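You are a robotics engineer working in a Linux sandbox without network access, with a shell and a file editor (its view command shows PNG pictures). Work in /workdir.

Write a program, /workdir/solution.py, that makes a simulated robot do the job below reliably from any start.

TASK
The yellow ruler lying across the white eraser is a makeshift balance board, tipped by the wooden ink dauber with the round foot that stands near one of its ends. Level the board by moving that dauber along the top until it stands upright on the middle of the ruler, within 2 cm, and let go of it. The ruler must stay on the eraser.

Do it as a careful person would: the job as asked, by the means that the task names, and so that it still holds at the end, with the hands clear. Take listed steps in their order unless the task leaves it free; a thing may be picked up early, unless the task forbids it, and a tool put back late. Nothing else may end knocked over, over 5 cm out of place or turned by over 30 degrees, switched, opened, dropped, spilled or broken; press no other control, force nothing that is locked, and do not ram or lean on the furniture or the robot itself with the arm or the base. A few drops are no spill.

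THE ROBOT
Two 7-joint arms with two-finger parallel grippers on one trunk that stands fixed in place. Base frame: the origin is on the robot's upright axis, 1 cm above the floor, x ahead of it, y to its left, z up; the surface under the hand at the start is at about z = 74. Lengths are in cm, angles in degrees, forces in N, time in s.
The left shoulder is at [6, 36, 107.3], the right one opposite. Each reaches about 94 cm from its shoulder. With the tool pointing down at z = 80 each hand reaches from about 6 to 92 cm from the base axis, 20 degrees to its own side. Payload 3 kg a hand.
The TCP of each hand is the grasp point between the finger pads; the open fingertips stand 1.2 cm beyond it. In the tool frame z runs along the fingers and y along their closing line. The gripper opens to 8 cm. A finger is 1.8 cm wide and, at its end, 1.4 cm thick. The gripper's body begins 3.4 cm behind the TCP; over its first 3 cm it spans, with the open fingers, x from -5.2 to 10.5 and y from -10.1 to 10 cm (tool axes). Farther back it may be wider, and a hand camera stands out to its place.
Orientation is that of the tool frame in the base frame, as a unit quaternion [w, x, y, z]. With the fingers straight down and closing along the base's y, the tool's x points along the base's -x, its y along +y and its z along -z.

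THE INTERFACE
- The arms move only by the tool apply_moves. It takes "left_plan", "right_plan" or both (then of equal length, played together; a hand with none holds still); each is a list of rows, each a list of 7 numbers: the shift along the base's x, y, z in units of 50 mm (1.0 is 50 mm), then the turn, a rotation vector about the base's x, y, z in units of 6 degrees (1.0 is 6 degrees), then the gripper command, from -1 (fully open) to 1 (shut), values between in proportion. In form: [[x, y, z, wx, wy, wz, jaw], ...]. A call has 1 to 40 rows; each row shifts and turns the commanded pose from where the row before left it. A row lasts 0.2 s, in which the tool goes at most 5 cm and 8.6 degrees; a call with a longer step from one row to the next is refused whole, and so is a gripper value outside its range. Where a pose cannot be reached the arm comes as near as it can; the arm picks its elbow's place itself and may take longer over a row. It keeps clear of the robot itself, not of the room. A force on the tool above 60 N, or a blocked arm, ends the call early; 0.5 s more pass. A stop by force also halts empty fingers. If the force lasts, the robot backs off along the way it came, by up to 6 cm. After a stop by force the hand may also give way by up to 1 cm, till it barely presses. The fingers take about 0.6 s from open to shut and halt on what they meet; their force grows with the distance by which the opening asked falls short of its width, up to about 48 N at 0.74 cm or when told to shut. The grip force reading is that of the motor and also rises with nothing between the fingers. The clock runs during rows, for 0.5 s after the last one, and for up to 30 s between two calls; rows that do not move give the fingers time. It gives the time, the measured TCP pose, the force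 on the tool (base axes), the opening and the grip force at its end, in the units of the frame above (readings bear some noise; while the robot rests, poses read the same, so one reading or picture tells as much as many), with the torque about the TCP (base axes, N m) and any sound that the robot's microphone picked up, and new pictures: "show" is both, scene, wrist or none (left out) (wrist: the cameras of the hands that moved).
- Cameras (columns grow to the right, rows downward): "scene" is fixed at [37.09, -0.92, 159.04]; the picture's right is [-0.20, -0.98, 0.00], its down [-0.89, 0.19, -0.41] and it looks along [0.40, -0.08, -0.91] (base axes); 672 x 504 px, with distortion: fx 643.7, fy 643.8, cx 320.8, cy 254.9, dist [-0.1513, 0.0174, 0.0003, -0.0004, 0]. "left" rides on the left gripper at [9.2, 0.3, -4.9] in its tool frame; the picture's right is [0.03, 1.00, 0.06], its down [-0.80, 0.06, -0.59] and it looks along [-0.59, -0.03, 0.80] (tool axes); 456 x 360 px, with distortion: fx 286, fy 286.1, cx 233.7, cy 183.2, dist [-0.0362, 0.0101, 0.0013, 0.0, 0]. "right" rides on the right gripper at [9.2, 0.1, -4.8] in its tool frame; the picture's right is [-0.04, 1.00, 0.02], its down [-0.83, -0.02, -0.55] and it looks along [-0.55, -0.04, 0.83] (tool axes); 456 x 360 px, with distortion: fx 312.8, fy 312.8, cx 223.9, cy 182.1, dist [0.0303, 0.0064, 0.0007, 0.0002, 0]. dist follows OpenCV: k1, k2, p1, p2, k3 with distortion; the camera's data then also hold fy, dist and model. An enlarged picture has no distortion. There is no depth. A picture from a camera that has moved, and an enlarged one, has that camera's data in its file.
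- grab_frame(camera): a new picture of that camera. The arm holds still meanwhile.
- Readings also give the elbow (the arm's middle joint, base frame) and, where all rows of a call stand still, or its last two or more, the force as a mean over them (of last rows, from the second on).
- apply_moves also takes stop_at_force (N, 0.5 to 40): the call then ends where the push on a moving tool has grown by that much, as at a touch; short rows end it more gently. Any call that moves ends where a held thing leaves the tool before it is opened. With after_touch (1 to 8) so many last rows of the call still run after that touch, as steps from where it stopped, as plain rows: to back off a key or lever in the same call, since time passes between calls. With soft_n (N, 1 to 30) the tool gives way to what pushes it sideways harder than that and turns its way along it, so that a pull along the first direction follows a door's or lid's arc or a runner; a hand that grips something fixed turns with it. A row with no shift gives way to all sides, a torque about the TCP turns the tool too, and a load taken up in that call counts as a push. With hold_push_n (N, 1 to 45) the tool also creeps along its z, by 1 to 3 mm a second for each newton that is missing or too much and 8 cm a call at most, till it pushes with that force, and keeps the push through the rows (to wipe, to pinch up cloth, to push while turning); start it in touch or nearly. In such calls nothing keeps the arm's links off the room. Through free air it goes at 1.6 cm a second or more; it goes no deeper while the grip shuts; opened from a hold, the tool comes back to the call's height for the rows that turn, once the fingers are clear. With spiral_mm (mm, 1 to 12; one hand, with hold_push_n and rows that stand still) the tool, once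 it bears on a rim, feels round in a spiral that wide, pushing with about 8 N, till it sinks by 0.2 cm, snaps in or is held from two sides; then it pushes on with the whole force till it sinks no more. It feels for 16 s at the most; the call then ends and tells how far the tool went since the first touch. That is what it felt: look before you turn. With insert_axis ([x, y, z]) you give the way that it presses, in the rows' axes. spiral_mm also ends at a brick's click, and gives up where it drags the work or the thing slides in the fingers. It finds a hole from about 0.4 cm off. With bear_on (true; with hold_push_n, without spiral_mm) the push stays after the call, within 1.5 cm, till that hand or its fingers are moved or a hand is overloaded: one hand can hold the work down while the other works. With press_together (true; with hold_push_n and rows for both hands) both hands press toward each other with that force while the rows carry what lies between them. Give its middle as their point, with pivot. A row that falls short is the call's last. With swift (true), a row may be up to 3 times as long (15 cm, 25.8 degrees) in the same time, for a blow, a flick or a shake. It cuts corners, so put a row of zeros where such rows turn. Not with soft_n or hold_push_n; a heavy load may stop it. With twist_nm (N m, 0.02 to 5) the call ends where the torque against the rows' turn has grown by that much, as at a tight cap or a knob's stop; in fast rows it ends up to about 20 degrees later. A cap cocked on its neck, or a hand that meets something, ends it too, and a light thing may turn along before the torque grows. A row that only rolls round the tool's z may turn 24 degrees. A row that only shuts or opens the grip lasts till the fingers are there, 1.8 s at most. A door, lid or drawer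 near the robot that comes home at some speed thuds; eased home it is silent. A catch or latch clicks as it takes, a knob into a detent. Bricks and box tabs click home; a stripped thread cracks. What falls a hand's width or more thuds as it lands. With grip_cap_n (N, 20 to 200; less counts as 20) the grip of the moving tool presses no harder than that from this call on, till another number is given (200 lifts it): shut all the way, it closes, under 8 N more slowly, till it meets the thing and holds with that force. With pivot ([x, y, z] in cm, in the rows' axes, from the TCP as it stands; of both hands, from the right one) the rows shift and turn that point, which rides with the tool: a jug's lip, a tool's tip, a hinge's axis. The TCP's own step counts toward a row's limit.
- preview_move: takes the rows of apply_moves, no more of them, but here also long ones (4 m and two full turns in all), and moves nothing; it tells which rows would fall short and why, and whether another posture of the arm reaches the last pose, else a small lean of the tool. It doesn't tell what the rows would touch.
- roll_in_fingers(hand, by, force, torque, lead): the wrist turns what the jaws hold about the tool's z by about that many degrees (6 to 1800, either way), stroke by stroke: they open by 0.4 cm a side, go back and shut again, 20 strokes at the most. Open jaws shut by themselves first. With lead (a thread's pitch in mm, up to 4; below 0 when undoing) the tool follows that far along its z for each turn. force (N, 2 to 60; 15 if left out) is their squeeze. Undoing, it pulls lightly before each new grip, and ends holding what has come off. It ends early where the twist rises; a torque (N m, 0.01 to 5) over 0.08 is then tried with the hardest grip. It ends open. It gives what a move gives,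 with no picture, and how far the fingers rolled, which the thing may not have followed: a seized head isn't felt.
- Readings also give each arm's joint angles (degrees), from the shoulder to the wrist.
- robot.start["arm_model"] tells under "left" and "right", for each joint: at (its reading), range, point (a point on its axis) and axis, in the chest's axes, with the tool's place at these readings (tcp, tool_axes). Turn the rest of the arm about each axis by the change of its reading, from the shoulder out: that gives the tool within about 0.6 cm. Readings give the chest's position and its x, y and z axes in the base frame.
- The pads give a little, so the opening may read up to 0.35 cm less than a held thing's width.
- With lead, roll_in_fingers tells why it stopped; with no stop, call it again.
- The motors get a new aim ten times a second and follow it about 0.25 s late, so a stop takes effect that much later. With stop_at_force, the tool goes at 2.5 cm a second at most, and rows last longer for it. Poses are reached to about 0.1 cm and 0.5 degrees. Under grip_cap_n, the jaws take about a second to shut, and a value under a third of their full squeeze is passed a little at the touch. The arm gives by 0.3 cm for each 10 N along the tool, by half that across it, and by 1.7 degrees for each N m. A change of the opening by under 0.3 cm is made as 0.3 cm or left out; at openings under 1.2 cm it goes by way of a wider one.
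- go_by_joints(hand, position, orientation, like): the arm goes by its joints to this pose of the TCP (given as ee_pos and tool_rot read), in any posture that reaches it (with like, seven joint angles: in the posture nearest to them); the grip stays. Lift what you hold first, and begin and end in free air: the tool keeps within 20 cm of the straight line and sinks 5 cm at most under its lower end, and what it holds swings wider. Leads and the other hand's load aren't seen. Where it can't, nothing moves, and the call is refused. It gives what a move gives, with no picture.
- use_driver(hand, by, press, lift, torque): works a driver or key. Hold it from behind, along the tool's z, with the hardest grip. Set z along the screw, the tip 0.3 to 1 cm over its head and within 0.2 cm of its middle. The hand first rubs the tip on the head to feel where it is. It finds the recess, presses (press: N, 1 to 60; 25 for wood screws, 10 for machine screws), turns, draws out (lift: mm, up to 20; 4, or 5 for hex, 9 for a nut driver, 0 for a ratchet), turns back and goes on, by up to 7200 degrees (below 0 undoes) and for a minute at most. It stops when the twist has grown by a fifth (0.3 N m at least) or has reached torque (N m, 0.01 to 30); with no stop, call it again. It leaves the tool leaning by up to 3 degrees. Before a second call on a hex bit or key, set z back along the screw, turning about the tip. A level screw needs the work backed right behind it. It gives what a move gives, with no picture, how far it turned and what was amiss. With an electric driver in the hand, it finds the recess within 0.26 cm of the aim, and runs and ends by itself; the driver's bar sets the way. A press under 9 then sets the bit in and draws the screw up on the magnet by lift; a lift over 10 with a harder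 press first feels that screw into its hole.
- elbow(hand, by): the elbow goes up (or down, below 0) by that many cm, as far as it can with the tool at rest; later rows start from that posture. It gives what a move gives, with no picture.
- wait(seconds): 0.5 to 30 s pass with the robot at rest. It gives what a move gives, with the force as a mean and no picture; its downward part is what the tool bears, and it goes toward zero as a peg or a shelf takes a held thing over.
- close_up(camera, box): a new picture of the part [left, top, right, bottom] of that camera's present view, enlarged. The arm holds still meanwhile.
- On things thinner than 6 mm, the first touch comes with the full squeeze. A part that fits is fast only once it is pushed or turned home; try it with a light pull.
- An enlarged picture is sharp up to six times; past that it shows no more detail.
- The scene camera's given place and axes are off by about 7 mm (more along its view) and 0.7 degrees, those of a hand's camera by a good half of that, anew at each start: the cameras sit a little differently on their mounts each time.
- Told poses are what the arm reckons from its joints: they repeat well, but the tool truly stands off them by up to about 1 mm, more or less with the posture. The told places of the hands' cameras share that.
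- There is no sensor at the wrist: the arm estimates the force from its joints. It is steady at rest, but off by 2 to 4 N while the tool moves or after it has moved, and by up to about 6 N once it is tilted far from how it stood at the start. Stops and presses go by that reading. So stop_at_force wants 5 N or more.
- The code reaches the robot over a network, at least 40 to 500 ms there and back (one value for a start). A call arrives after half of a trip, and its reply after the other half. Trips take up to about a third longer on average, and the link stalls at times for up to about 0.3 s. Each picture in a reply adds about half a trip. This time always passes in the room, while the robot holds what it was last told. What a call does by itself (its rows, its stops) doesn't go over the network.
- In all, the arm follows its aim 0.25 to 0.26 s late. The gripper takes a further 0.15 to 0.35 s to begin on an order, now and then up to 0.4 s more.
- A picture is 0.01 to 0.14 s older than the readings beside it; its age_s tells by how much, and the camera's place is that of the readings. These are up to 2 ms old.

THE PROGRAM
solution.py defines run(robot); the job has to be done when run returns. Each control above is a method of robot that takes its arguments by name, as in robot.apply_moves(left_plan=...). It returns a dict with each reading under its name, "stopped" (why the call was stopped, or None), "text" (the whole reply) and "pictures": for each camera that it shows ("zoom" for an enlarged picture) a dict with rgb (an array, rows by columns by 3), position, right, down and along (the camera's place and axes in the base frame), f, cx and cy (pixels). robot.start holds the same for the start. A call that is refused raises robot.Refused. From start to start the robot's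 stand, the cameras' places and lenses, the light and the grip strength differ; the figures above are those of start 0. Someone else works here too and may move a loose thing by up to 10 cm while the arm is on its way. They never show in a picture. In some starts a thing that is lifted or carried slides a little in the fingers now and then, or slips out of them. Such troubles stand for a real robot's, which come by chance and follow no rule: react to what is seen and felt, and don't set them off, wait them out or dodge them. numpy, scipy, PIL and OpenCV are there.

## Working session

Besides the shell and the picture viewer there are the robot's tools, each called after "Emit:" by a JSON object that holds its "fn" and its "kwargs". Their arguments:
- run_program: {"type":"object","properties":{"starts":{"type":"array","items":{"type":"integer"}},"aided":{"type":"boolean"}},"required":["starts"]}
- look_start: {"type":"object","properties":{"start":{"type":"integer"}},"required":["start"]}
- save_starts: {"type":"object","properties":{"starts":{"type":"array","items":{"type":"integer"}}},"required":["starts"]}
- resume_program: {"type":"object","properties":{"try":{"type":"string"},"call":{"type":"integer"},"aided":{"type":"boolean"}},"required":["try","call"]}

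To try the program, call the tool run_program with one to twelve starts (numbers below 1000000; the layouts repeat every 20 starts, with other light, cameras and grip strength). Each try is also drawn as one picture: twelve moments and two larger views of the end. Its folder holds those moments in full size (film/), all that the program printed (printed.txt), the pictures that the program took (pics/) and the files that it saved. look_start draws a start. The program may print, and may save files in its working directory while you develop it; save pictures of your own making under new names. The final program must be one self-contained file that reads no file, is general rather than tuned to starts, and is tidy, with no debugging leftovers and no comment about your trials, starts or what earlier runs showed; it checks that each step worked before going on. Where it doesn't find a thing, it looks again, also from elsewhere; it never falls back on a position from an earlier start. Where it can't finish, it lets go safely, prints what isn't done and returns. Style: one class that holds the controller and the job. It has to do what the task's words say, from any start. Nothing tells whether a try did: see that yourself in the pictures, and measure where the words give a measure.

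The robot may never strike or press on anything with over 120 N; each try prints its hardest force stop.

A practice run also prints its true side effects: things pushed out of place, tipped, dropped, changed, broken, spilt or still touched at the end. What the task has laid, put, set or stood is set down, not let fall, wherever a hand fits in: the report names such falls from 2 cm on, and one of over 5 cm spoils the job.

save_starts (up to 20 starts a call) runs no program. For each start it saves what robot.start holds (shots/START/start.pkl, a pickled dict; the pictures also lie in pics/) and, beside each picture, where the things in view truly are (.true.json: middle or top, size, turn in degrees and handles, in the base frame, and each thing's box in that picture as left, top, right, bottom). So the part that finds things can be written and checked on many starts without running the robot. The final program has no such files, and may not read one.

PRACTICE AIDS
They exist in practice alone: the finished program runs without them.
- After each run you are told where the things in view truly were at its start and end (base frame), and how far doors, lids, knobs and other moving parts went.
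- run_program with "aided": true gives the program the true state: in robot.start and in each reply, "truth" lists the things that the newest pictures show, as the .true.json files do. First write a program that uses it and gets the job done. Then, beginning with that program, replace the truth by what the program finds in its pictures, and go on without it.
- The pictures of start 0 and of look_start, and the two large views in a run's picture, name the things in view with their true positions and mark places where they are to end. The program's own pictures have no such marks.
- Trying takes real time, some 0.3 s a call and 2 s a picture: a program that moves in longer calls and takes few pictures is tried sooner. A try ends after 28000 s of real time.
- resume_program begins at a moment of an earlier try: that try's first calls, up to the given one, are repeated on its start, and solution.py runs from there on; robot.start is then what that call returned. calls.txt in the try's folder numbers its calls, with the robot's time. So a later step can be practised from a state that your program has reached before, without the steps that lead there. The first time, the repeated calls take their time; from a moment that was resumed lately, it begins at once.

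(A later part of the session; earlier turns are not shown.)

Emit:
{"fn": "run_program", "kwargs": {"starts": [20004,31005,42008,53011,64012,75014,86015,97017,108018,219019,330000,441010]}}

```text
start 20004: the program ran to its end; ended at 52 s after 35 calls; force stops 0; side effects: none; picture: runs/012_start20004/film.png
truly, at the start (base frame, cm): ink dauber middle [69.3, -7.5, 79.6], turned -93.0 degrees; ruler middle [70.0, 5.2, 77.1], turned -94.0 degrees; eraser middle [70.0, 5.2, 76.3], turned -4.0 degrees; wooden plaque middle [80.3, -27.7, 76.0], turned -68.0 degrees; crumpled green paper ball middle [82.0, 41.6, 77.1], turned -149.0 degrees
truly, at the end (base frame, cm): ink dauber middle [70.0, 5.4, 80.4], turned -93.0 degrees; ruler middle [70.0, 5.2, 77.0], turned -94.0 degrees; wooden plaque middle [79.0, -45.1, 76.0], turned -75.0 degrees; crumpled green paper ball middle [82.0, 41.6, 77.1], turned -149.0 degrees; wooden plaque middle [80.3, -27.7, 76.0], turned -68.0 degrees
Done: the dauber stands 0.2 cm from the middle and the ruler is level within 0.2 degrees.

start 31005: the program ran to its end; ended at 55 s after 35 calls; force stops 0; side effects: none; picture: runs/012_start31005/film.png
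truly, at the start (base frame, cm): ink dauber middle [70.3, 1.1, 78.1], turned -84.0 degrees; ruler middle [69.2, 13.5, 75.6], turned -85.0 degrees; eraser middle [69.2, 13.5, 74.9], turned 5.0 degrees; wooden plaque middle [85.4, -13.8, 74.5], turned -65.0 degrees; wooden plaque middle [87.1, -29.5, 74.5], turned -92.0 degrees; bone folder middle [90.1, -2.0, 74.6], turned -14.0 degrees; ink pad lid middle [99.1, -26.8, 75.8], turned to -0.0 degrees (shut 0.0, open 120.0); ink pad middle [99.4, -26.7, 74.9], turned -83.0 degrees; crumpled pink paper ball middle [94.2, -43.4, 75.6], turned -28.0 degrees
truly, at the end (base frame, cm): ink dauber middle [69.3, 13.4, 79.0], turned -84.0 degrees; ruler middle [69.2, 13.5, 75.6], turned -85.0 degrees; eraser middle [69.2, 13.5, 74.9], turned 5.0 degrees; crumpled green paper ball middle [80.8, 52.5, 75.6], turned -70.0 degrees
truly, parts that move: ink pad lid turns from 0 (shut) to 120 (open) degrees: -0 at the start, -0 to -0 on the way, -0 at the end
Done: the dauber stands 0.2 cm from the middle and the ruler is level within 0.1 degrees.

start 42008: the program ran to its end; ended at 58 s after 35 calls; force stops 0; side effects: none; picture: runs/012_start42008/film.png
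truly, at the start (base frame, cm): ink dauber middle [71.0, -16.2, 79.4], turned -96.0 degrees; ruler middle [72.3, -3.8, 77.0], turned -96.0 degrees; crumpled green paper ball middle [83.2, 34.9, 76.9], turned -70.0 degrees; eraser middle [72.3, -3.7, 76.2], turned -6.0 degrees; wooden plaque middle [85.0, -42.9, 75.8], turned -95.0 degrees; bone folder middle [87.5, -32.2, 75.9], turned -30.0 degrees; wooden plaque middle [81.2, -56.2, 75.8], turned -99.0 degrees; cotton swab middle [100.2, 18.3, 79.2], turned -139.0 degrees; cotton swab middle [100.4, 18.1, 79.2], turned -21.0 degrees; cotton swab middle [100.4, 17.5, 79.2], turned -48.0 degrees; cotton swab middle [100.7, 17.1, 79.6], turned -23.0 degrees; cotton swab middle [100.6, 17.5, 79.2], turned -92.0 degrees; cotton swab middle [100.9, 18.6, 79.2], turned -26.0 degrees
truly, at the end (base frame, cm): ink dauber middle [72.2, -3.8, 80.3], turned -96.0 degrees; ruler middle [72.3, -3.8, 76.9], turned -96.0 degrees; crumpled green paper ball middle [83.2, 34.9, 76.9], turned -70.0 degrees
truly, parts that move: ink pad lid turns from 0 (shut) to 120 (open) degrees: -0 at the start, -0 to -0 on the way, -0 at the end
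Done: the dauber stands 0.0 cm from the middle and the ruler is level within 0.0 degrees.

start 53011: the program ran to its end; ended at 52 s after 35 calls; force stops 0; side effects: none; picture: runs/012_start53011/film.png
truly, at the start (base frame, cm): ink dauber middle [71.8, 5.1, 78.4], turned -84.0 degrees; ruler middle [70.3, 17.6, 75.9], turned -83.0 degrees; wooden plaque middle [89.2, -16.7, 74.8], turned -78.0 degrees; eraser middle [70.3, 17.7, 75.1], turned 7.0 degrees; wooden plaque middle [89.0, -31.3, 74.8], turned -115.0 degrees; crumpled green paper ball middle [77.0, 55.5, 75.9], turned -75.0 degrees; bone folder middle [90.9, 3.0, 74.9], turned -54.0 degrees; ink pad lid middle [102.0, -20.4, 76.1], turned to -0.0 degrees (shut 0.0, open 120.0); ink pad middle [102.3, -20.4, 75.2], turned -99.0 degrees; cotton swab middle [93.3, 42.8, 78.6], turned -70.0 degrees; cotton swab middle [93.6, 42.6, 78.1], turned -178.0 degrees; cotton swab middle [93.7, 42.5, 78.3], turned -126.0 degrees; cotton swab middle [94.0, 42.8, 78.2], turned -107.0 degrees; cotton swab middle [93.9, 44.0, 78.2], turned 173.0 degrees; cotton swab middle [94.2, 42.9, 77.9], turned -138.0 degrees; cotton swab middle [94.4, 42.9, 78.2], turned -167.0 degrees
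truly, at the end (base frame, cm): ink dauber middle [70.3, 17.6, 79.2], turned -83.0 degrees; ruler middle [70.3, 17.7, 75.8], turned -83.0 degrees; eraser middle [70.3, 17.7, 75.1], turned 7.0 degrees; crumpled green paper ball middle [77.0, 55.5, 75.9], turned -75.0 degrees
truly, parts that move: ink pad lid turns from 0 (shut) to 120 (open) degrees: -0 at the start, -0 to -0 on the way, -0 at the end
Done: the dauber stands 0.1 cm from the middle and the ruler is level within 0.0 degrees.

start 64012: the program ran to its end; ended at 54 s after 35 calls; force stops 0; side effects: none; picture: runs/012_start64012/film.png
truly, at the start (base frame, cm): ink dauber middle [69.6, -16.3, 79.4], turned -94.0 degrees; ruler middle [70.5, -4.0, 76.9], turned -94.0 degrees; eraser middle [70.5, -3.9, 76.1], turned -4.0 degrees; wooden plaque middle [77.2, -39.7, 75.8], turned -119.0 degrees; cotton swab middle [96.4, 21.5, 79.6], turned -19.0 degrees; cotton swab middle [96.1, 21.8, 79.2], turned -44.0 degrees; cotton swab middle [95.8, 22.6, 79.2], turned -135.0 degrees; cotton swab middle [96.0, 22.4, 79.2], turned -17.0 degrees; cotton swab middle [96.3, 21.8, 79.2], turned -88.0 degrees; cotton swab middle [96.4, 22.2, 79.3], turned -103.0 degrees; cotton swab middle [96.7, 21.5, 79.1], turned -127.0 degrees; cotton swab middle [96.6, 22.2, 79.2], turned -101.0 degrees; cotton swab middle [96.9, 21.5, 79.2], turned -74.0 degrees; cotton swab middle [96.5, 23.0, 79.2], turned -22.0 degrees; red paper vase middle [96.7, 22.0, 77.7], turned -77.0 degrees; lilac blossom paper middle [96.3, 4.2, 75.8], its own corners [[100.4, 11.4, 75.6], [99.3, -3.6, 75.6], [99.3, -3.6, 75.6], [100.4, 11.4, 75.6]], 51% lying open
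truly, at the end (base frame, cm): ink dauber middle [70.6, -3.9, 80.2], turned -94.0 degrees; ruler middle [70.5, -3.9, 76.8], turned -94.0 degrees; wooden plaque middle [77.2, -39.7, 75.8], turned -119.0 degrees; wooden plaque middle [78.6, -53.0, 75.8], turned -118.0 degrees
truly, parts that move: ink pad lid turns from 0 (shut) to 120 (open) degrees: -0 at the start, -0 to -0 on the way, -0 at the end
Done: the dauber stands 0.1 cm from the middle and the ruler is level within 0.1 degrees.

start 75014: the program ran to its end; ended at 65 s after 35 calls; force stops 0; side effects: none; picture: runs/012_start75014/film.png
truly, at the start (base frame, cm): ink dauber middle [70.8, -7.1, 77.9], turned -86.0 degrees; ruler middle [70.8, 5.4, 75.4], turned -90.0 degrees; eraser middle [70.8, 5.5, 74.6], turned 0.0 degrees; wooden plaque middle [87.5, -31.9, 74.3], turned -103.0 degrees; wooden plaque middle [85.1, -45.8, 74.3], turned -131.0 degrees; bone folder middle [93.5, -10.1, 74.4], turned -1.0 degrees
truly, at the end (base frame, cm): ink dauber middle [70.9, 5.5, 78.7], turned -86.0 degrees; ruler middle [70.8, 5.5, 75.3], turned -90.0 degrees
truly, parts that move: ink pad lid turns from 0 (shut) to 120 (open) degrees: -0 at the start, -0 to -0 on the way, -0 at the end
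Done: the dauber stands 0.2 cm from the middle and the ruler is level within 0.2 degrees.

start 86015: the program ran to its end; ended at 71 s after 35 calls; force stops 0; side effects: none; picture: runs/012_start86015/film.png
truly, at the start (base frame, cm): ink dauber middle [72.6, -3.4, 78.6], turned -87.0 degrees; ruler middle [71.9, 9.4, 76.1], turned -87.0 degrees; eraser middle [71.9, 9.4, 75.3], turned 3.0 degrees; wooden plaque middle [83.9, -24.0, 75.0], turned -130.0 degrees; crumpled green paper ball middle [82.4, 53.7, 76.1], turned -62.0 degrees; bone folder middle [86.0, -12.5, 75.1], turned -147.0 degrees; lilac blossom paper middle [96.5, 20.6, 74.9], its own corners [[99.7, 28.2, 74.8], [100.4, 13.2, 74.8], [100.4, 13.2, 74.8], [99.7, 28.2, 74.8]], 51% lying open
truly, at the end (base frame, cm): ink dauber middle [71.8, 9.4, 79.4], turned -86.0 degrees; ruler middle [71.9, 9.4, 76.0], turned -87.0 degrees
truly, parts that move: ink pad lid turns from 0 (shut) to 120 (open) degrees: -0 at the start, -0 to -0 on the way, -0 at the end
Done: the dauber stands 0.2 cm from the middle and the ruler is level within 0.0 degrees.

start 97017: the program ran to its end; ended at 51 s after 35 calls; force stops 0; side effects: none; picture: runs/012_start97017/film.png
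truly, at the start (base frame, cm): ink dauber middle [73.5, -0.1, 78.1], turned -86.0 degrees; ruler middle [72.5, 12.3, 75.6], turned -86.0 degrees; eraser middle [72.5, 12.3, 74.8], turned 4.0 degrees; wooden plaque middle [89.7, -33.5, 74.5], turned -113.0 degrees; wooden plaque middle [95.4, -18.5, 74.5], turned -117.0 degrees
truly, at the end (base frame, cm): ink dauber middle [72.7, 12.3, 78.9], turned -86.0 degrees; ruler middle [72.5, 12.3, 75.5], turned -86.0 degrees
truly, parts that move: ink pad lid turns from 0 (shut) to 120 (open) degrees: -0 at the start, -0 to -0 on the way, -0 at the end
Done: the dauber stands 0.2 cm from the middle and the ruler is level within 0.1 degrees.

start 108018: the program ran to its end; ended at 74 s after 35 calls; force stops 0; side effects: none; picture: runs/012_start108018/film.png
truly, at the start (base frame, cm): ink dauber middle [71.9, -7.5, 77.8], turned -89.0 degrees; ruler middle [72.0, 5.1, 75.4], turned -90.0 degrees; eraser middle [72.0, 5.1, 74.6], turned 0.0 degrees; wooden plaque middle [85.1, -28.2, 74.3], turned -79.0 degrees; wooden plaque middle [85.1, -42.1, 74.3], turned -85.0 degrees; bone folder middle [88.6, -11.2, 74.4], turned -24.0 degrees; crumpled green paper ball middle [82.3, 49.9, 75.4], turned -145.0 degrees; lilac blossom paper middle [97.1, 15.0, 74.2], its own corners [[100.7, 22.5, 74.1], [100.7, 7.5, 74.1], [100.7, 7.5, 74.1], [100.7, 22.5, 74.1]], 51% lying open; crumpled pink paper ball middle [83.6, -56.5, 75.4], turned -61.0 degrees; red paper vase middle [97.6, 36.6, 76.1], turned -110.0 degrees
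truly, at the end (base frame, cm): ink dauber middle [71.9, 5.2, 78.7], turned -89.0 degrees; ruler middle [72.0, 5.1, 75.3], turned -90.0 degrees; crumpled green paper ball middle [82.3, 49.9, 75.4], turned -145.0 degrees
truly, parts that move: ink pad lid turns from 0 (shut) to 120 (open) degrees: -0 at the start, -0 to -0 on the way, -0 at the end
Done: the dauber stands 0.1 cm from the middle and the ruler is level within 0.0 degrees.

start 219019: the program ran to its end; ended at 60 s after 35 calls; force stops 0; side effects: none; picture: runs/012_start219019/film.png
truly, at the start (base frame, cm): ink dauber middle [71.5, -5.8, 77.9], turned -89.0 degrees; ruler middle [71.1, 6.5, 75.4], turned -88.0 degrees; eraser middle [71.1, 6.5, 74.6], turned 2.0 degrees; wooden plaque middle [84.2, -42.9, 74.3], turned -43.0 degrees; wooden plaque middle [90.5, -26.3, 74.3], turned -132.0 degrees; bone folder middle [87.9, -8.2, 74.4], turned 12.0 degrees; lilac blossom paper middle [95.9, 17.4, 74.2], its own corners [[99.2, 25.0, 74.1], [99.7, 10.0, 74.1], [99.7, 10.0, 74.1], [99.2, 25.0, 74.1]], 51% lying open; crumpled green paper ball middle [87.4, 52.5, 75.4], turned -92.0 degrees; ink pad lid middle [98.3, -34.5, 75.6], turned to -0.0 degrees (shut 0.0, open 120.0); ink pad middle [98.5, -34.7, 74.7], turned -113.0 degrees
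truly, at the end (base frame, cm): ink dauber middle [71.1, 6.5, 78.7], turned -89.0 degrees; ruler middle [71.1, 6.5, 75.3], turned -88.0 degrees
truly, parts that move: ink pad lid turns from 0 (shut) to 120 (open) degrees: -0 at the start, -0 to -0 on the way, -0 at the end
Done: the dauber stands 0.0 cm from the middle and the ruler is level within 0.0 degrees.

start 330000: the program ran to its end; ended at 56 s after 35 calls; force stops 0; side effects: none; picture: runs/012_start330000/film.png
truly, at the start (base frame, cm): ink dauber middle [73.3, -19.7, 77.8], turned -95.0 degrees; ruler middle [74.6, -7.3, 75.3], turned -96.0 degrees; wooden plaque middle [85.7, -39.1, 74.2], turned -109.0 degrees; eraser middle [74.6, -7.3, 74.6], turned -6.0 degrees; wooden plaque middle [81.8, -61.2, 74.2], turned -92.0 degrees; bone folder middle [94.7, -32.4, 74.3], turned -15.0 degrees
truly, at the end (base frame, cm): ink dauber middle [74.5, -7.3, 78.7], turned -88.0 degrees; ruler middle [74.6, -7.3, 75.3], turned -96.0 degrees
truly, parts that move: ink pad lid turns from 0 (shut) to 120 (open) degrees: -0 at the start, -0 to -0 on the way, -0 at the end
Done: the dauber stands 0.1 cm from the middle and the ruler is level within 0.0 degrees.

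start 441010: the program ran to its end; ended at 57 s after 35 calls; force stops 0; side effects: none; picture: runs/012_start441010/film.png
truly, at the start (base frame, cm): ink dauber middle [68.8, -13.8, 79.2], turned -94.0 degrees; ruler middle [69.6, -1.5, 76.7], turned -94.0 degrees; eraser middle [69.6, -1.5, 76.0], turned -4.0 degrees; wooden plaque middle [79.7, -36.8, 75.6], turned -56.0 degrees; wooden plaque middle [76.6, -49.0, 75.6], turned -152.0 degrees
truly, at the end (base frame, cm): ink dauber middle [69.7, -1.4, 80.1], turned -94.0 degrees; ruler middle [69.6, -1.5, 76.7], turned -94.0 degrees; wooden plaque middle [76.6, -49.0, 75.6], turned -152.0 degrees; wooden plaque middle [79.7, -36.8, 75.6], turned -56.0 degrees
truly, parts that move: ink pad lid turns from 0 (shut) to 120 (open) degrees: -0 at the start, -0 to -0 on the way, -0 at the end
Done: the dauber stands 0.2 cm from the middle and the ruler is level within 0.0 degrees.
```

```bash
cd /workdir && ls runs/012_start330000/pics | grep png | tr '\n' ' '; python3 - <<'EOF'
import glob,numpy as np
from PIL import Image
fs=sorted(f for f in glob.glob('/workdir/runs/012_start330000/pics/*_right.png'))[5:12]
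print(fs)
ims=[np.array(Image.open(f).convert('RGB'))[::-1,::-1][0:260,135:335] for f in fs]
Image.fromarray(np.hstack(ims)).save('/workdir/pics/chk_330000.png')
EOF
```

```text
000_left.png 000_right.png 000_scene.png 004_right.png 006_right.png 009_right.png 011_right.png 014_right.png 018_right.png 020_right.png 023_right.png 025_right.png 028_right.png 030_right.png 038_right.png 040_right.png 043_right.png ['/workdir/runs/012_start330000/pics/014_right.png', '/workdir/runs/012_start330000/pics/018_right.png', '/workdir/runs/012_start330000/pics/020_right.png', '/workdir/runs/012_start330000/pics/023_right.png', '/workdir/runs/012_start330000/pics/025_right.png', '/workdir/runs/012_start330000/pics/028_right.png', '/workdir/runs/012_start330000/pics/030_right.png']
```

View /workdir/pics/chk_330000.png

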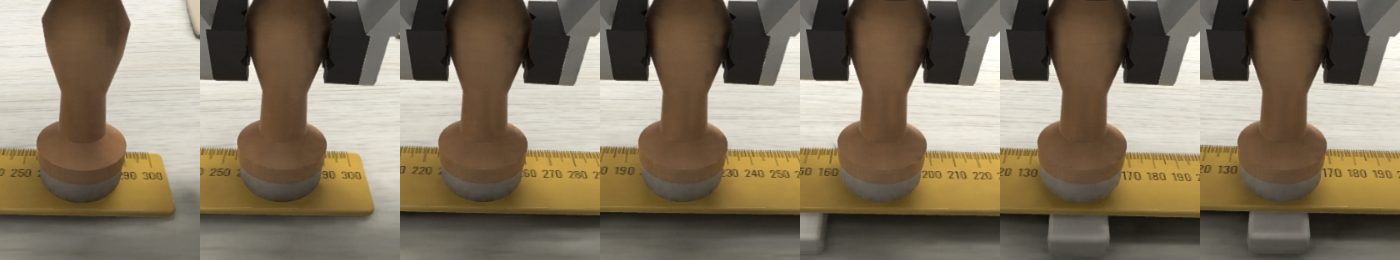

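View /workdir/runs/012_start330000/film.png

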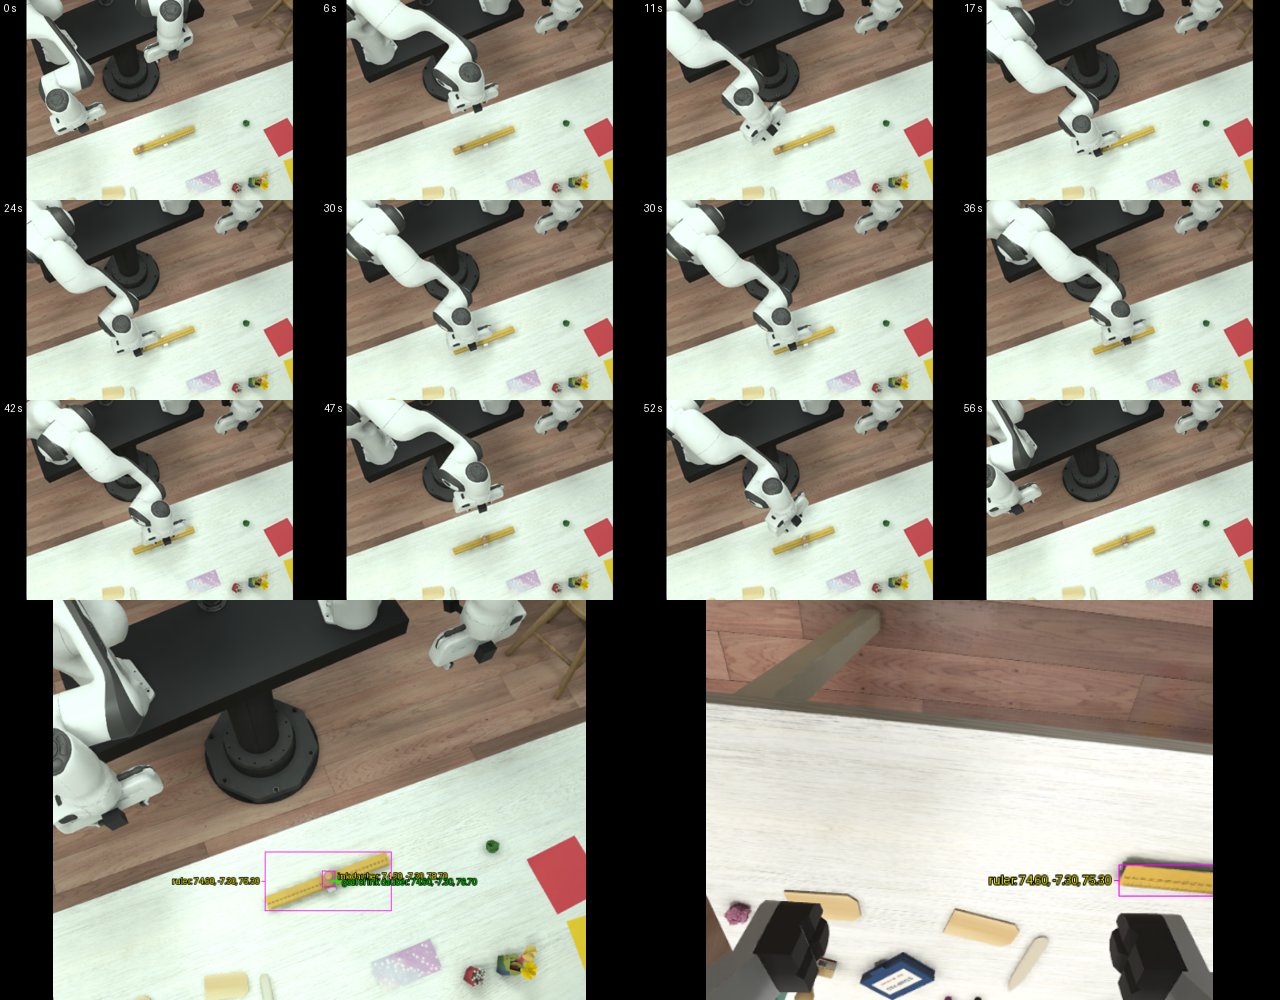

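Emit:
{"fn": "run_program", "kwargs": {"starts": [500121,511342,522563,533786,544907,655129,666353,777576,788798,899811,910033,987654]}}

```text
start 500121: the program ran to its end; ended at 58 s after 35 calls; force stops 0; side effects: none; picture: runs/013_start500121/film.png
truly, at the start (base frame, cm): ink dauber middle [69.4, -12.3, 79.6], turned -92.0 degrees; ruler middle [70.2, 0.3, 77.1], turned -94.0 degrees; wooden plaque middle [81.0, -32.8, 76.0], turned -101.0 degrees; wooden plaque middle [80.3, -49.1, 76.0], turned -97.0 degrees; eraser middle [70.2, 0.3, 76.3], turned -4.0 degrees; bone folder middle [92.9, -25.0, 76.1], turned 7.0 degrees; ink pad lid middle [94.7, -44.5, 77.3], turned to -0.0 degrees (shut 0.0, open 120.0); ink pad middle [95.0, -44.4, 76.4], turned -73.0 degrees
truly, at the end (base frame, cm): ink dauber middle [70.2, 0.4, 80.4], turned -92.0 degrees; ruler middle [70.2, 0.3, 77.0], turned -94.0 degrees; crumpled green paper ball middle [80.0, 39.4, 77.1], turned -114.0 degrees; wooden plaque middle [80.3, -49.1, 76.0], turned -97.0 degrees; wooden plaque middle [81.0, -32.8, 76.0], turned -101.0 degrees
truly, parts that move: ink pad lid turns from 0 (shut) to 120 (open) degrees: -0 at the start, -0 to -0 on the way, -0 at the end
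Done: the dauber stands 0.1 cm from the middle and the ruler is level within 0.1 degrees.

start 511342: the program ran to its end; ended at 63 s after 35 calls; force stops 0; side effects: none; picture: runs/013_start511342/film.png
truly, at the start (base frame, cm): ink dauber middle [70.0, -3.6, 78.2], turned -85.0 degrees; ruler middle [69.2, 9.5, 75.8], turned -87.0 degrees; eraser middle [69.2, 9.5, 75.0], turned 3.0 degrees; wooden plaque middle [85.1, -22.3, 74.6], turned -139.0 degrees; wooden plaque middle [85.4, -39.0, 74.6], turned -106.0 degrees; bone folder middle [92.1, -12.3, 74.7], turned -27.0 degrees
truly, at the end (base frame, cm): ink dauber middle [69.2, 9.5, 79.1], turned -85.0 degrees; ruler middle [69.2, 9.5, 75.7], turned -87.0 degrees; crumpled green paper ball middle [81.6, 53.7, 75.7], turned -104.0 degrees
truly, parts that move: ink pad lid turns from 0 (shut) to 120 (open) degrees: -0 at the start, -0 to -0 on the way, -0 at the end
Done: the dauber stands 0.1 cm from the middle and the ruler is level within 0.0 degrees.

start 522563: the program ran to its end; ended at 52 s after 35 calls; force stops 0; side effects: none; picture: runs/013_start522563/film.png
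truly, at the start (base frame, cm): ink dauber middle [67.7, -13.6, 78.8], turned -97.0 degrees; ruler middle [69.2, -1.3, 76.4], turned -97.0 degrees; eraser middle [69.2, -1.2, 75.6], turned -7.0 degrees; crumpled green paper ball middle [82.2, 35.0, 76.3], turned -152.0 degrees; wooden plaque middle [76.9, -32.9, 75.2], turned -55.0 degrees; cotton swab middle [98.3, 25.9, 78.9], turned -58.0 degrees; cotton swab middle [98.3, 26.3, 78.5], turned -83.0 degrees; cotton swab middle [98.5, 26.2, 78.5], turned -127.0 degrees; cotton swab middle [98.6, 25.7, 78.4], turned -166.0 degrees; cotton swab middle [98.6, 27.0, 78.5], turned -174.0 degrees; cotton swab middle [98.6, 26.8, 78.5], turned -56.0 degrees
truly, at the end (base frame, cm): ink dauber middle [69.2, -1.3, 79.7], turned -97.0 degrees; ruler middle [69.2, -1.2, 76.3], turned -97.0 degrees; wooden plaque middle [76.9, -32.9, 75.2], turned -55.0 degrees; wooden plaque middle [76.8, -50.3, 75.2], turned -102.0 degrees; crumpled green paper ball middle [82.2, 35.0, 76.3], turned -152.0 degrees; crumpled pink paper ball middle [76.6, -62.6, 76.3], turned -37.0 degrees
Done: the dauber stands 0.1 cm from the middle and the ruler is level within 0.2 degrees.

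start 533786: the program ran to its end; ended at 69 s after 39 calls; force stops 0; side effects: none; picture: runs/013_start533786/film.png
truly, at the start (base frame, cm): ink dauber middle [70.1, -6.3, 78.6], turned -90.0 degrees; ruler middle [70.1, 6.2, 76.2], turned -90.0 degrees; eraser middle [70.1, 6.2, 75.4], turned 0.0 degrees; crumpled green paper ball middle [83.4, 41.0, 76.1], turned -101.0 degrees; lilac blossom paper middle [95.2, 16.2, 75.0], its own corners [[98.8, 23.7, 74.8], [98.8, 8.7, 74.8], [98.8, 8.7, 74.9], [98.8, 23.7, 74.9]], 51% lying open; cotton swab middle [100.3, 36.4, 78.5], turned -123.0 degrees; beige paper flower middle [103.4, 26.8, 80.4], turned -87.0 degrees; cotton swab middle [100.7, 35.7, 78.6], turned -32.0 degrees; cotton swab middle [100.6, 36.3, 78.5], turned -5.0 degrees; cotton swab middle [101.1, 35.4, 79.0], turned -7.0 degrees; cotton swab middle [101.0, 35.8, 78.6], turned -76.0 degrees; cotton swab middle [101.0, 36.2, 78.6], turned -91.0 degrees; cotton swab middle [100.9, 36.9, 78.6], turned -10.0 degrees; cotton swab middle [101.2, 36.2, 78.6], turned -89.0 degrees; cotton swab middle [101.4, 35.5, 78.5], turned -115.0 degrees; cotton swab middle [101.6, 35.6, 78.6], turned -63.0 degrees
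truly, at the end (base frame, cm): ink dauber middle [70.2, 6.2, 79.5], turned -90.0 degrees; ruler middle [70.1, 6.2, 76.1], turned -90.0 degrees; wooden plaque middle [81.5, -42.6, 75.0], turned -80.0 degrees; crumpled pink paper ball middle [80.6, -53.7, 76.3], turned -40.0 degrees; crumpled green paper ball middle [83.4, 41.0, 76.1], turned -101.0 degrees
truly, parts that move: ink pad lid turns from 0 (shut) to 120 (open) degrees: -0 at the start, -0 to -0 on the way, -0 at the end
Done: the dauber stands 0.2 cm from the middle and the ruler is level within 0.3 degrees.

start 544907: the program ran to its end; ended at 52 s after 35 calls; force stops 0; side effects: none; picture: runs/013_start544907/film.png
truly, at the start (base frame, cm): ink dauber middle [71.0, -9.4, 79.1], turned -89.0 degrees; ruler middle [70.9, 3.1, 76.6], turned -89.0 degrees; wooden plaque middle [83.0, -26.7, 75.5], turned -87.0 degrees; eraser middle [70.9, 3.1, 75.8], turned 1.0 degrees; crumpled green paper ball middle [81.3, 38.4, 76.6], turned -83.0 degrees; wooden plaque middle [84.3, -44.2, 75.5], turned -115.0 degrees
truly, at the end (base frame, cm): ink dauber middle [70.9, 3.1, 79.9], turned -89.0 degrees; ruler middle [70.9, 3.1, 76.5], turned -89.0 degrees; crumpled green paper ball middle [81.3, 38.4, 76.6], turned -83.0 degrees
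truly, parts that move: ink pad lid turns from 0 (shut) to 120 (open) degrees: -0 at the start, -0 to -0 on the way, -0 at the end
Done: the dauber stands 0.0 cm from the middle and the ruler is level within 0.0 degrees.

start 655129: the program ran to its end; ended at 59 s after 35 calls; force stops 0; side effects: none; picture: runs/013_start655129/film.png
truly, at the start (base frame, cm): ink dauber middle [73.6, -3.6, 79.2], turned -86.0 degrees; ruler middle [73.2, 8.9, 76.8], turned -88.0 degrees; wooden plaque middle [89.5, -17.6, 75.6], turned -101.0 degrees; eraser middle [73.2, 8.9, 76.0], turned 2.0 degrees; wooden plaque middle [88.3, -39.7, 75.6], turned -43.0 degrees; bone folder middle [96.4, -4.0, 75.7], turned 40.0 degrees; ink pad lid middle [102.0, -34.0, 77.0], turned to -0.0 degrees (shut 0.0, open 120.0); ink pad middle [102.3, -34.1, 76.0], turned -107.0 degrees
truly, at the end (base frame, cm): ink dauber middle [73.3, 8.9, 80.1], turned -86.0 degrees; ruler middle [73.2, 8.9, 76.7], turned -88.0 degrees
truly, parts that move: ink pad lid turns from 0 (shut) to 120 (open) degrees: -0 at the start, -0 to -0 on the way, -0 at the end
Done: the dauber stands 0.2 cm from the middle and the ruler is level within 0.1 degrees.

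start 666353: the program ran to its end; ended at 65 s after 35 calls; force stops 0; side effects: none; picture: runs/013_start666353/film.png
truly, at the start (base frame, cm): ink dauber middle [73.2, -0.4, 78.1], turned -85.0 degrees; ruler middle [72.3, 12.0, 75.6], turned -86.0 degrees; eraser middle [72.3, 12.0, 74.8], turned 4.0 degrees; wooden plaque middle [86.0, -22.1, 74.5], turned -142.0 degrees; bone folder middle [93.7, -12.0, 74.6], turned -51.0 degrees
truly, at the end (base frame, cm): ink dauber middle [72.4, 12.0, 78.9], turned -85.0 degrees; ruler middle [72.3, 12.0, 75.5], turned -86.0 degrees; crumpled green paper ball middle [79.1, 57.5, 75.6], turned -78.0 degrees
truly, parts that move: ink pad lid turns from 0 (shut) to 120 (open) degrees: -0 at the start, -0 to -0 on the way, -0 at the end
Done: the dauber stands 0.1 cm from the middle and the ruler is level within 0.1 degrees.

start 777576: the program ran to its end; ended at 73 s after 35 calls; force stops 0; side effects: none; picture: runs/013_start777576/film.png
truly, at the start (base frame, cm): ink dauber middle [72.2, -16.9, 78.2], turned -94.0 degrees; ruler middle [73.1, -4.4, 75.7], turned -94.0 degrees; eraser middle [73.1, -4.4, 75.0], turned -4.0 degrees; wooden plaque middle [85.4, -35.2, 74.6], turned -121.0 degrees
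truly, at the end (base frame, cm): ink dauber middle [73.1, -4.4, 79.1], turned -94.0 degrees; ruler middle [73.1, -4.4, 75.7], turned -94.0 degrees
truly, parts that move: ink pad lid turns from 0 (shut) to 120 (open) degrees: -0 at the start, -0 to -0 on the way, -0 at the end
Done: the dauber stands 0.1 cm from the middle and the ruler is level within 0.1 degrees.

start 788798: the program ran to its end; ended at 58 s after 35 calls; force stops 0; side effects: none; picture: runs/013_start788798/film.png
truly, at the start (base frame, cm): ink dauber middle [71.9, -7.3, 77.9], turned -90.0 degrees; ruler middle [72.0, 5.0, 75.4], turned -90.0 degrees; eraser middle [72.0, 5.1, 74.6], turned 0.0 degrees; wooden plaque middle [85.1, -28.2, 74.3], turned -79.0 degrees; bone folder middle [88.6, -11.2, 74.4], turned -24.0 degrees; wooden plaque middle [85.0, -42.2, 74.3], turned -85.0 degrees
truly, at the end (base frame, cm): ink dauber middle [71.9, 5.0, 78.7], turned -90.0 degrees; ruler middle [72.0, 5.1, 75.3], turned -90.0 degrees; crumpled green paper ball middle [82.3, 49.9, 75.4], turned -145.0 degrees
truly, parts that move: ink pad lid turns from 0 (shut) to 120 (open) degrees: -0 at the start, -0 to -0 on the way, -0 at the end
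Done: the dauber stands 0.2 cm from the middle and the ruler is level within 0.1 degrees.

start 899811: the program ran to its end; ended at 69 s after 35 calls; force stops 0; side effects: none; picture: runs/013_start899811/film.png
truly, at the start (base frame, cm): ink dauber middle [71.8, 5.1, 78.4], turned -83.0 degrees; ruler middle [70.3, 17.6, 75.9], turned -83.0 degrees; eraser middle [70.3, 17.7, 75.1], turned 7.0 degrees
truly, at the end (base frame, cm): ink dauber middle [70.3, 17.8, 79.2], turned -83.0 degrees; ruler middle [70.3, 17.7, 75.8], turned -83.0 degrees; eraser middle [70.3, 17.7, 75.1], turned 7.0 degrees; crumpled green paper ball middle [77.0, 55.5, 75.9], turned -75.0 degrees
truly, parts that move: ink pad lid turns from 0 (shut) to 120 (open) degrees: -0 at the start, -0 to -0 on the way, -0 at the end
Done: the dauber stands 0.1 cm from the middle and the ruler is level within 0.1 degrees.

start 910033: the program ran to its end; ended at 53 s after 35 calls; force stops 0; side effects: none; picture: runs/013_start910033/film.png
truly, at the start (base frame, cm): ink dauber middle [73.3, -0.4, 78.1], turned -86.0 degrees; ruler middle [72.3, 12.0, 75.6], turned -86.0 degrees; eraser middle [72.3, 12.0, 74.8], turned 4.0 degrees; wooden plaque middle [86.0, -22.1, 74.5], turned -142.0 degrees
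truly, at the end (base frame, cm): ink dauber middle [72.3, 12.1, 78.9], turned -86.0 degrees; ruler middle [72.3, 12.0, 75.5], turned -86.0 degrees; crumpled green paper ball middle [79.1, 57.5, 75.6], turned -78.0 degrees
truly, parts that move: ink pad lid turns from 0 (shut) to 120 (open) degrees: -0 at the start, -0 to -0 on the way, -0 at the end
Done: the dauber stands 0.1 cm from the middle and the ruler is level within 0.2 degrees.

start 987654: the program ran to its end; ended at 64 s after 35 calls; force stops 0; side effects: none; picture: runs/013_start987654/film.png
truly, at the start (base frame, cm): ink dauber middle [70.9, -7.2, 77.9], turned -89.0 degrees; ruler middle [70.8, 5.4, 75.4], turned -90.0 degrees; eraser middle [70.8, 5.5, 74.6], turned 0.0 degrees; wooden plaque middle [87.5, -31.9, 74.3], turned -103.0 degrees
truly, at the end (base frame, cm): ink dauber middle [70.8, 5.4, 78.7], turned -89.0 degrees; ruler middle [70.8, 5.5, 75.3], turned -90.0 degrees
Done: the dauber stands 0.1 cm from the middle and the ruler is level within 0.0 degrees.
```

```bash
cd /workdir && cmp core.py solution.py && echo identical && sed -n 532,592p solution.py
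```

```text
identical
            touched = not self.move((position - drop * UP, rotation), step=0.1, stop_at_force=5)
            if not self.track() or self.model[FOOT][2] - ground < (0.3 if touched else 0.1):
                return

    def let_go(self):
        """Set a held dauber down, open gently and draw the fingers back over the knob."""
        if self.holding():
            self.set_down()
        if self.jaw[self.hand] == SHUT:
            self.set_jaw(0.0)
            self.set_jaw(OPEN)
        position, rotation = self.command[self.hand]
        self.move((position + 2 * UP, rotation), step=0.7)
        self.move((position + 7 * UP, rotation), step=2.5)

    def ruler_fallen(self):
        return self.model[MIDDLE][2] < self.top_on_eraser - 0.7 * ERASER_HEIGHT

    def faults(self, tolerance):
        """What the board, as last measured, lacks of the job."""
        along, across, height = self.foot_on_ruler(self.model)
        checks = {"the ruler is off the eraser": self.ruler_fallen(),
                  "the ruler is not level": abs(self.model[TILT]) > 1.5,
                  "the dauber is not upright on the ruler": abs(height) > 0.5 or np.linalg.norm(self.model[LEAN]) > 7,
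                  "the dauber is not on the middle": np.hypot(along, across) > tolerance}
        return [fault for fault, present in checks.items() if present]

    def work(self):
        """Measure, move the dauber and measure again until the board is right; give what is not."""
        if not self.survey():
            return ["the ruler with the standing dauber was not found"]
        for _ in range(ATTEMPTS):
            if self.ruler_fallen() or not self.faults(TOLERANCE / 2):
                break
            if not (self.grasp() and self.fetch() and self.slide()):
                print("The dauber did not get to the middle; looking again.")
            self.let_go()
            if not self.survey():
                return ["the dauber is no longer seen standing on or near the ruler"]
        return self.faults(TOLERANCE)

    def run(self):
        try:
            faults = self.work()
        except self.robot.Refused as refusal:
            faults = [f"a call was refused ({refusal})"]
            if self.hand:
                self.let_go()
        for hand in SHOULDER:
            self.park(hand)
        if faults:
            print("Not done: " + "; ".join(faults) + ".")
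        else:
            print(f"Done: the dauber stands {np.hypot(*self.foot_on_ruler(self.model)[:2]):.1f} cm from the middle "
                  f"and the ruler is level within {abs(self.model[TILT]):.1f} degrees.")


def run(robot):
    BalanceBoard(robot).run()
```

```bash
cd /workdir && head -8 runs/013_start533786/calls.txt; ls runs/013_start533786/pics | grep png | tr '\n' ' '; python3 - <<'EOF'
import glob,numpy as np
from PIL import Image
fs=sorted(glob.glob('/workdir/runs/013_start533786/pics/*.png'))[2:]
ims=[np.array(Image.open(f).convert('RGB').resize((266,205))) for f in fs]
ims+=[ims[0]*0]*(-len(ims)%5)
Image.fromarray(np.vstack([np.hstack(ims[i:i+5]) for i in range(0,len(ims),5)])).save('/workdir/pics/chk_533786.png')
EOF
```

```text
1 2.7 s apply_moves
2 5.4 s apply_moves
3 5.7 s grab_frame
4 9.3 s apply_moves
5 9.7 s grab_frame
6 11.9 s apply_moves
7 12.3 s grab_frame
8 15.0 s apply_moves
000_left.png 000_right.png 000_scene.png 004_scene.png 006_left.png 009_left.png 011_left.png 014_left.png 016_left.png 019_left.png 023_left.png 025_left.png 028_left.png 030_left.png 033_left.png 035_left.png 043_left.png 045_left.png 048_left.png 
```

View /workdir/pics/chk_533786.png

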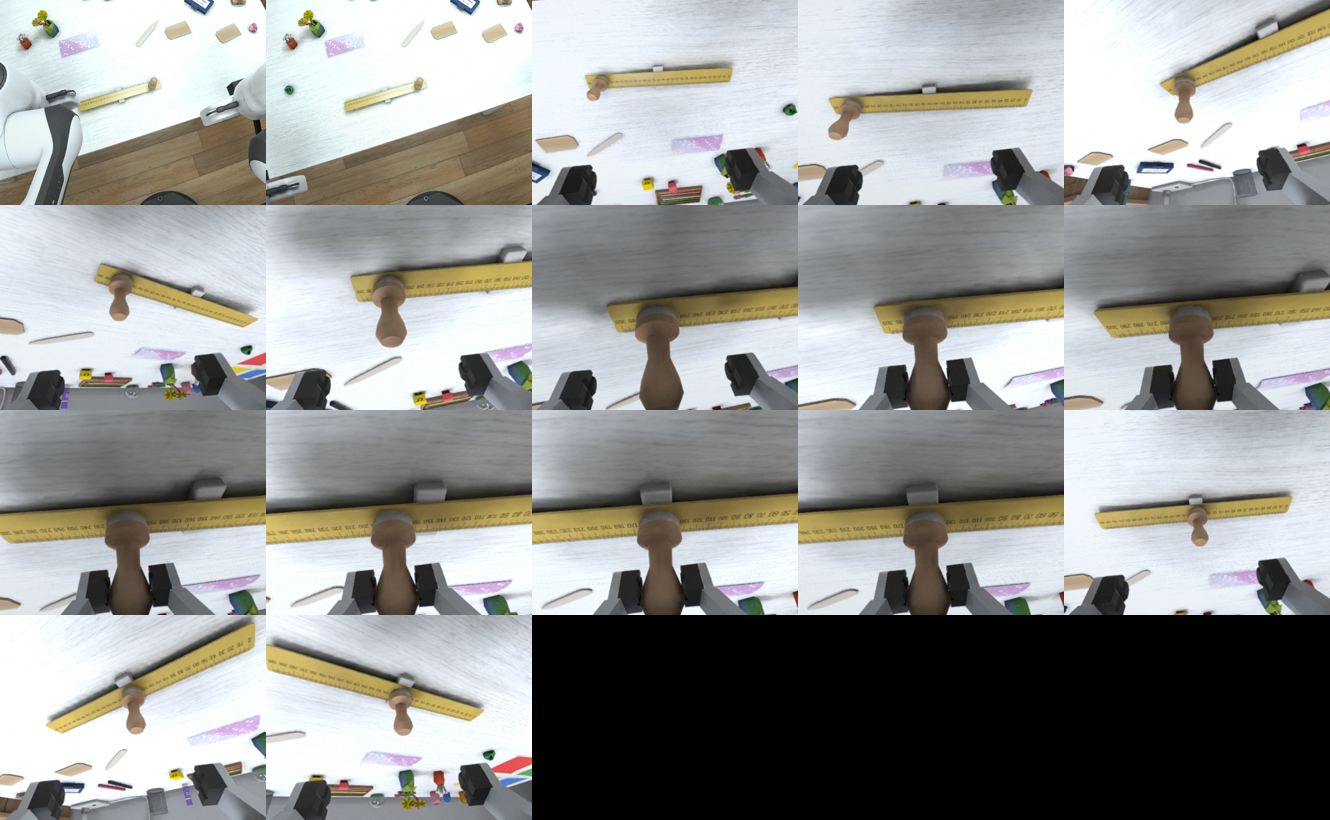

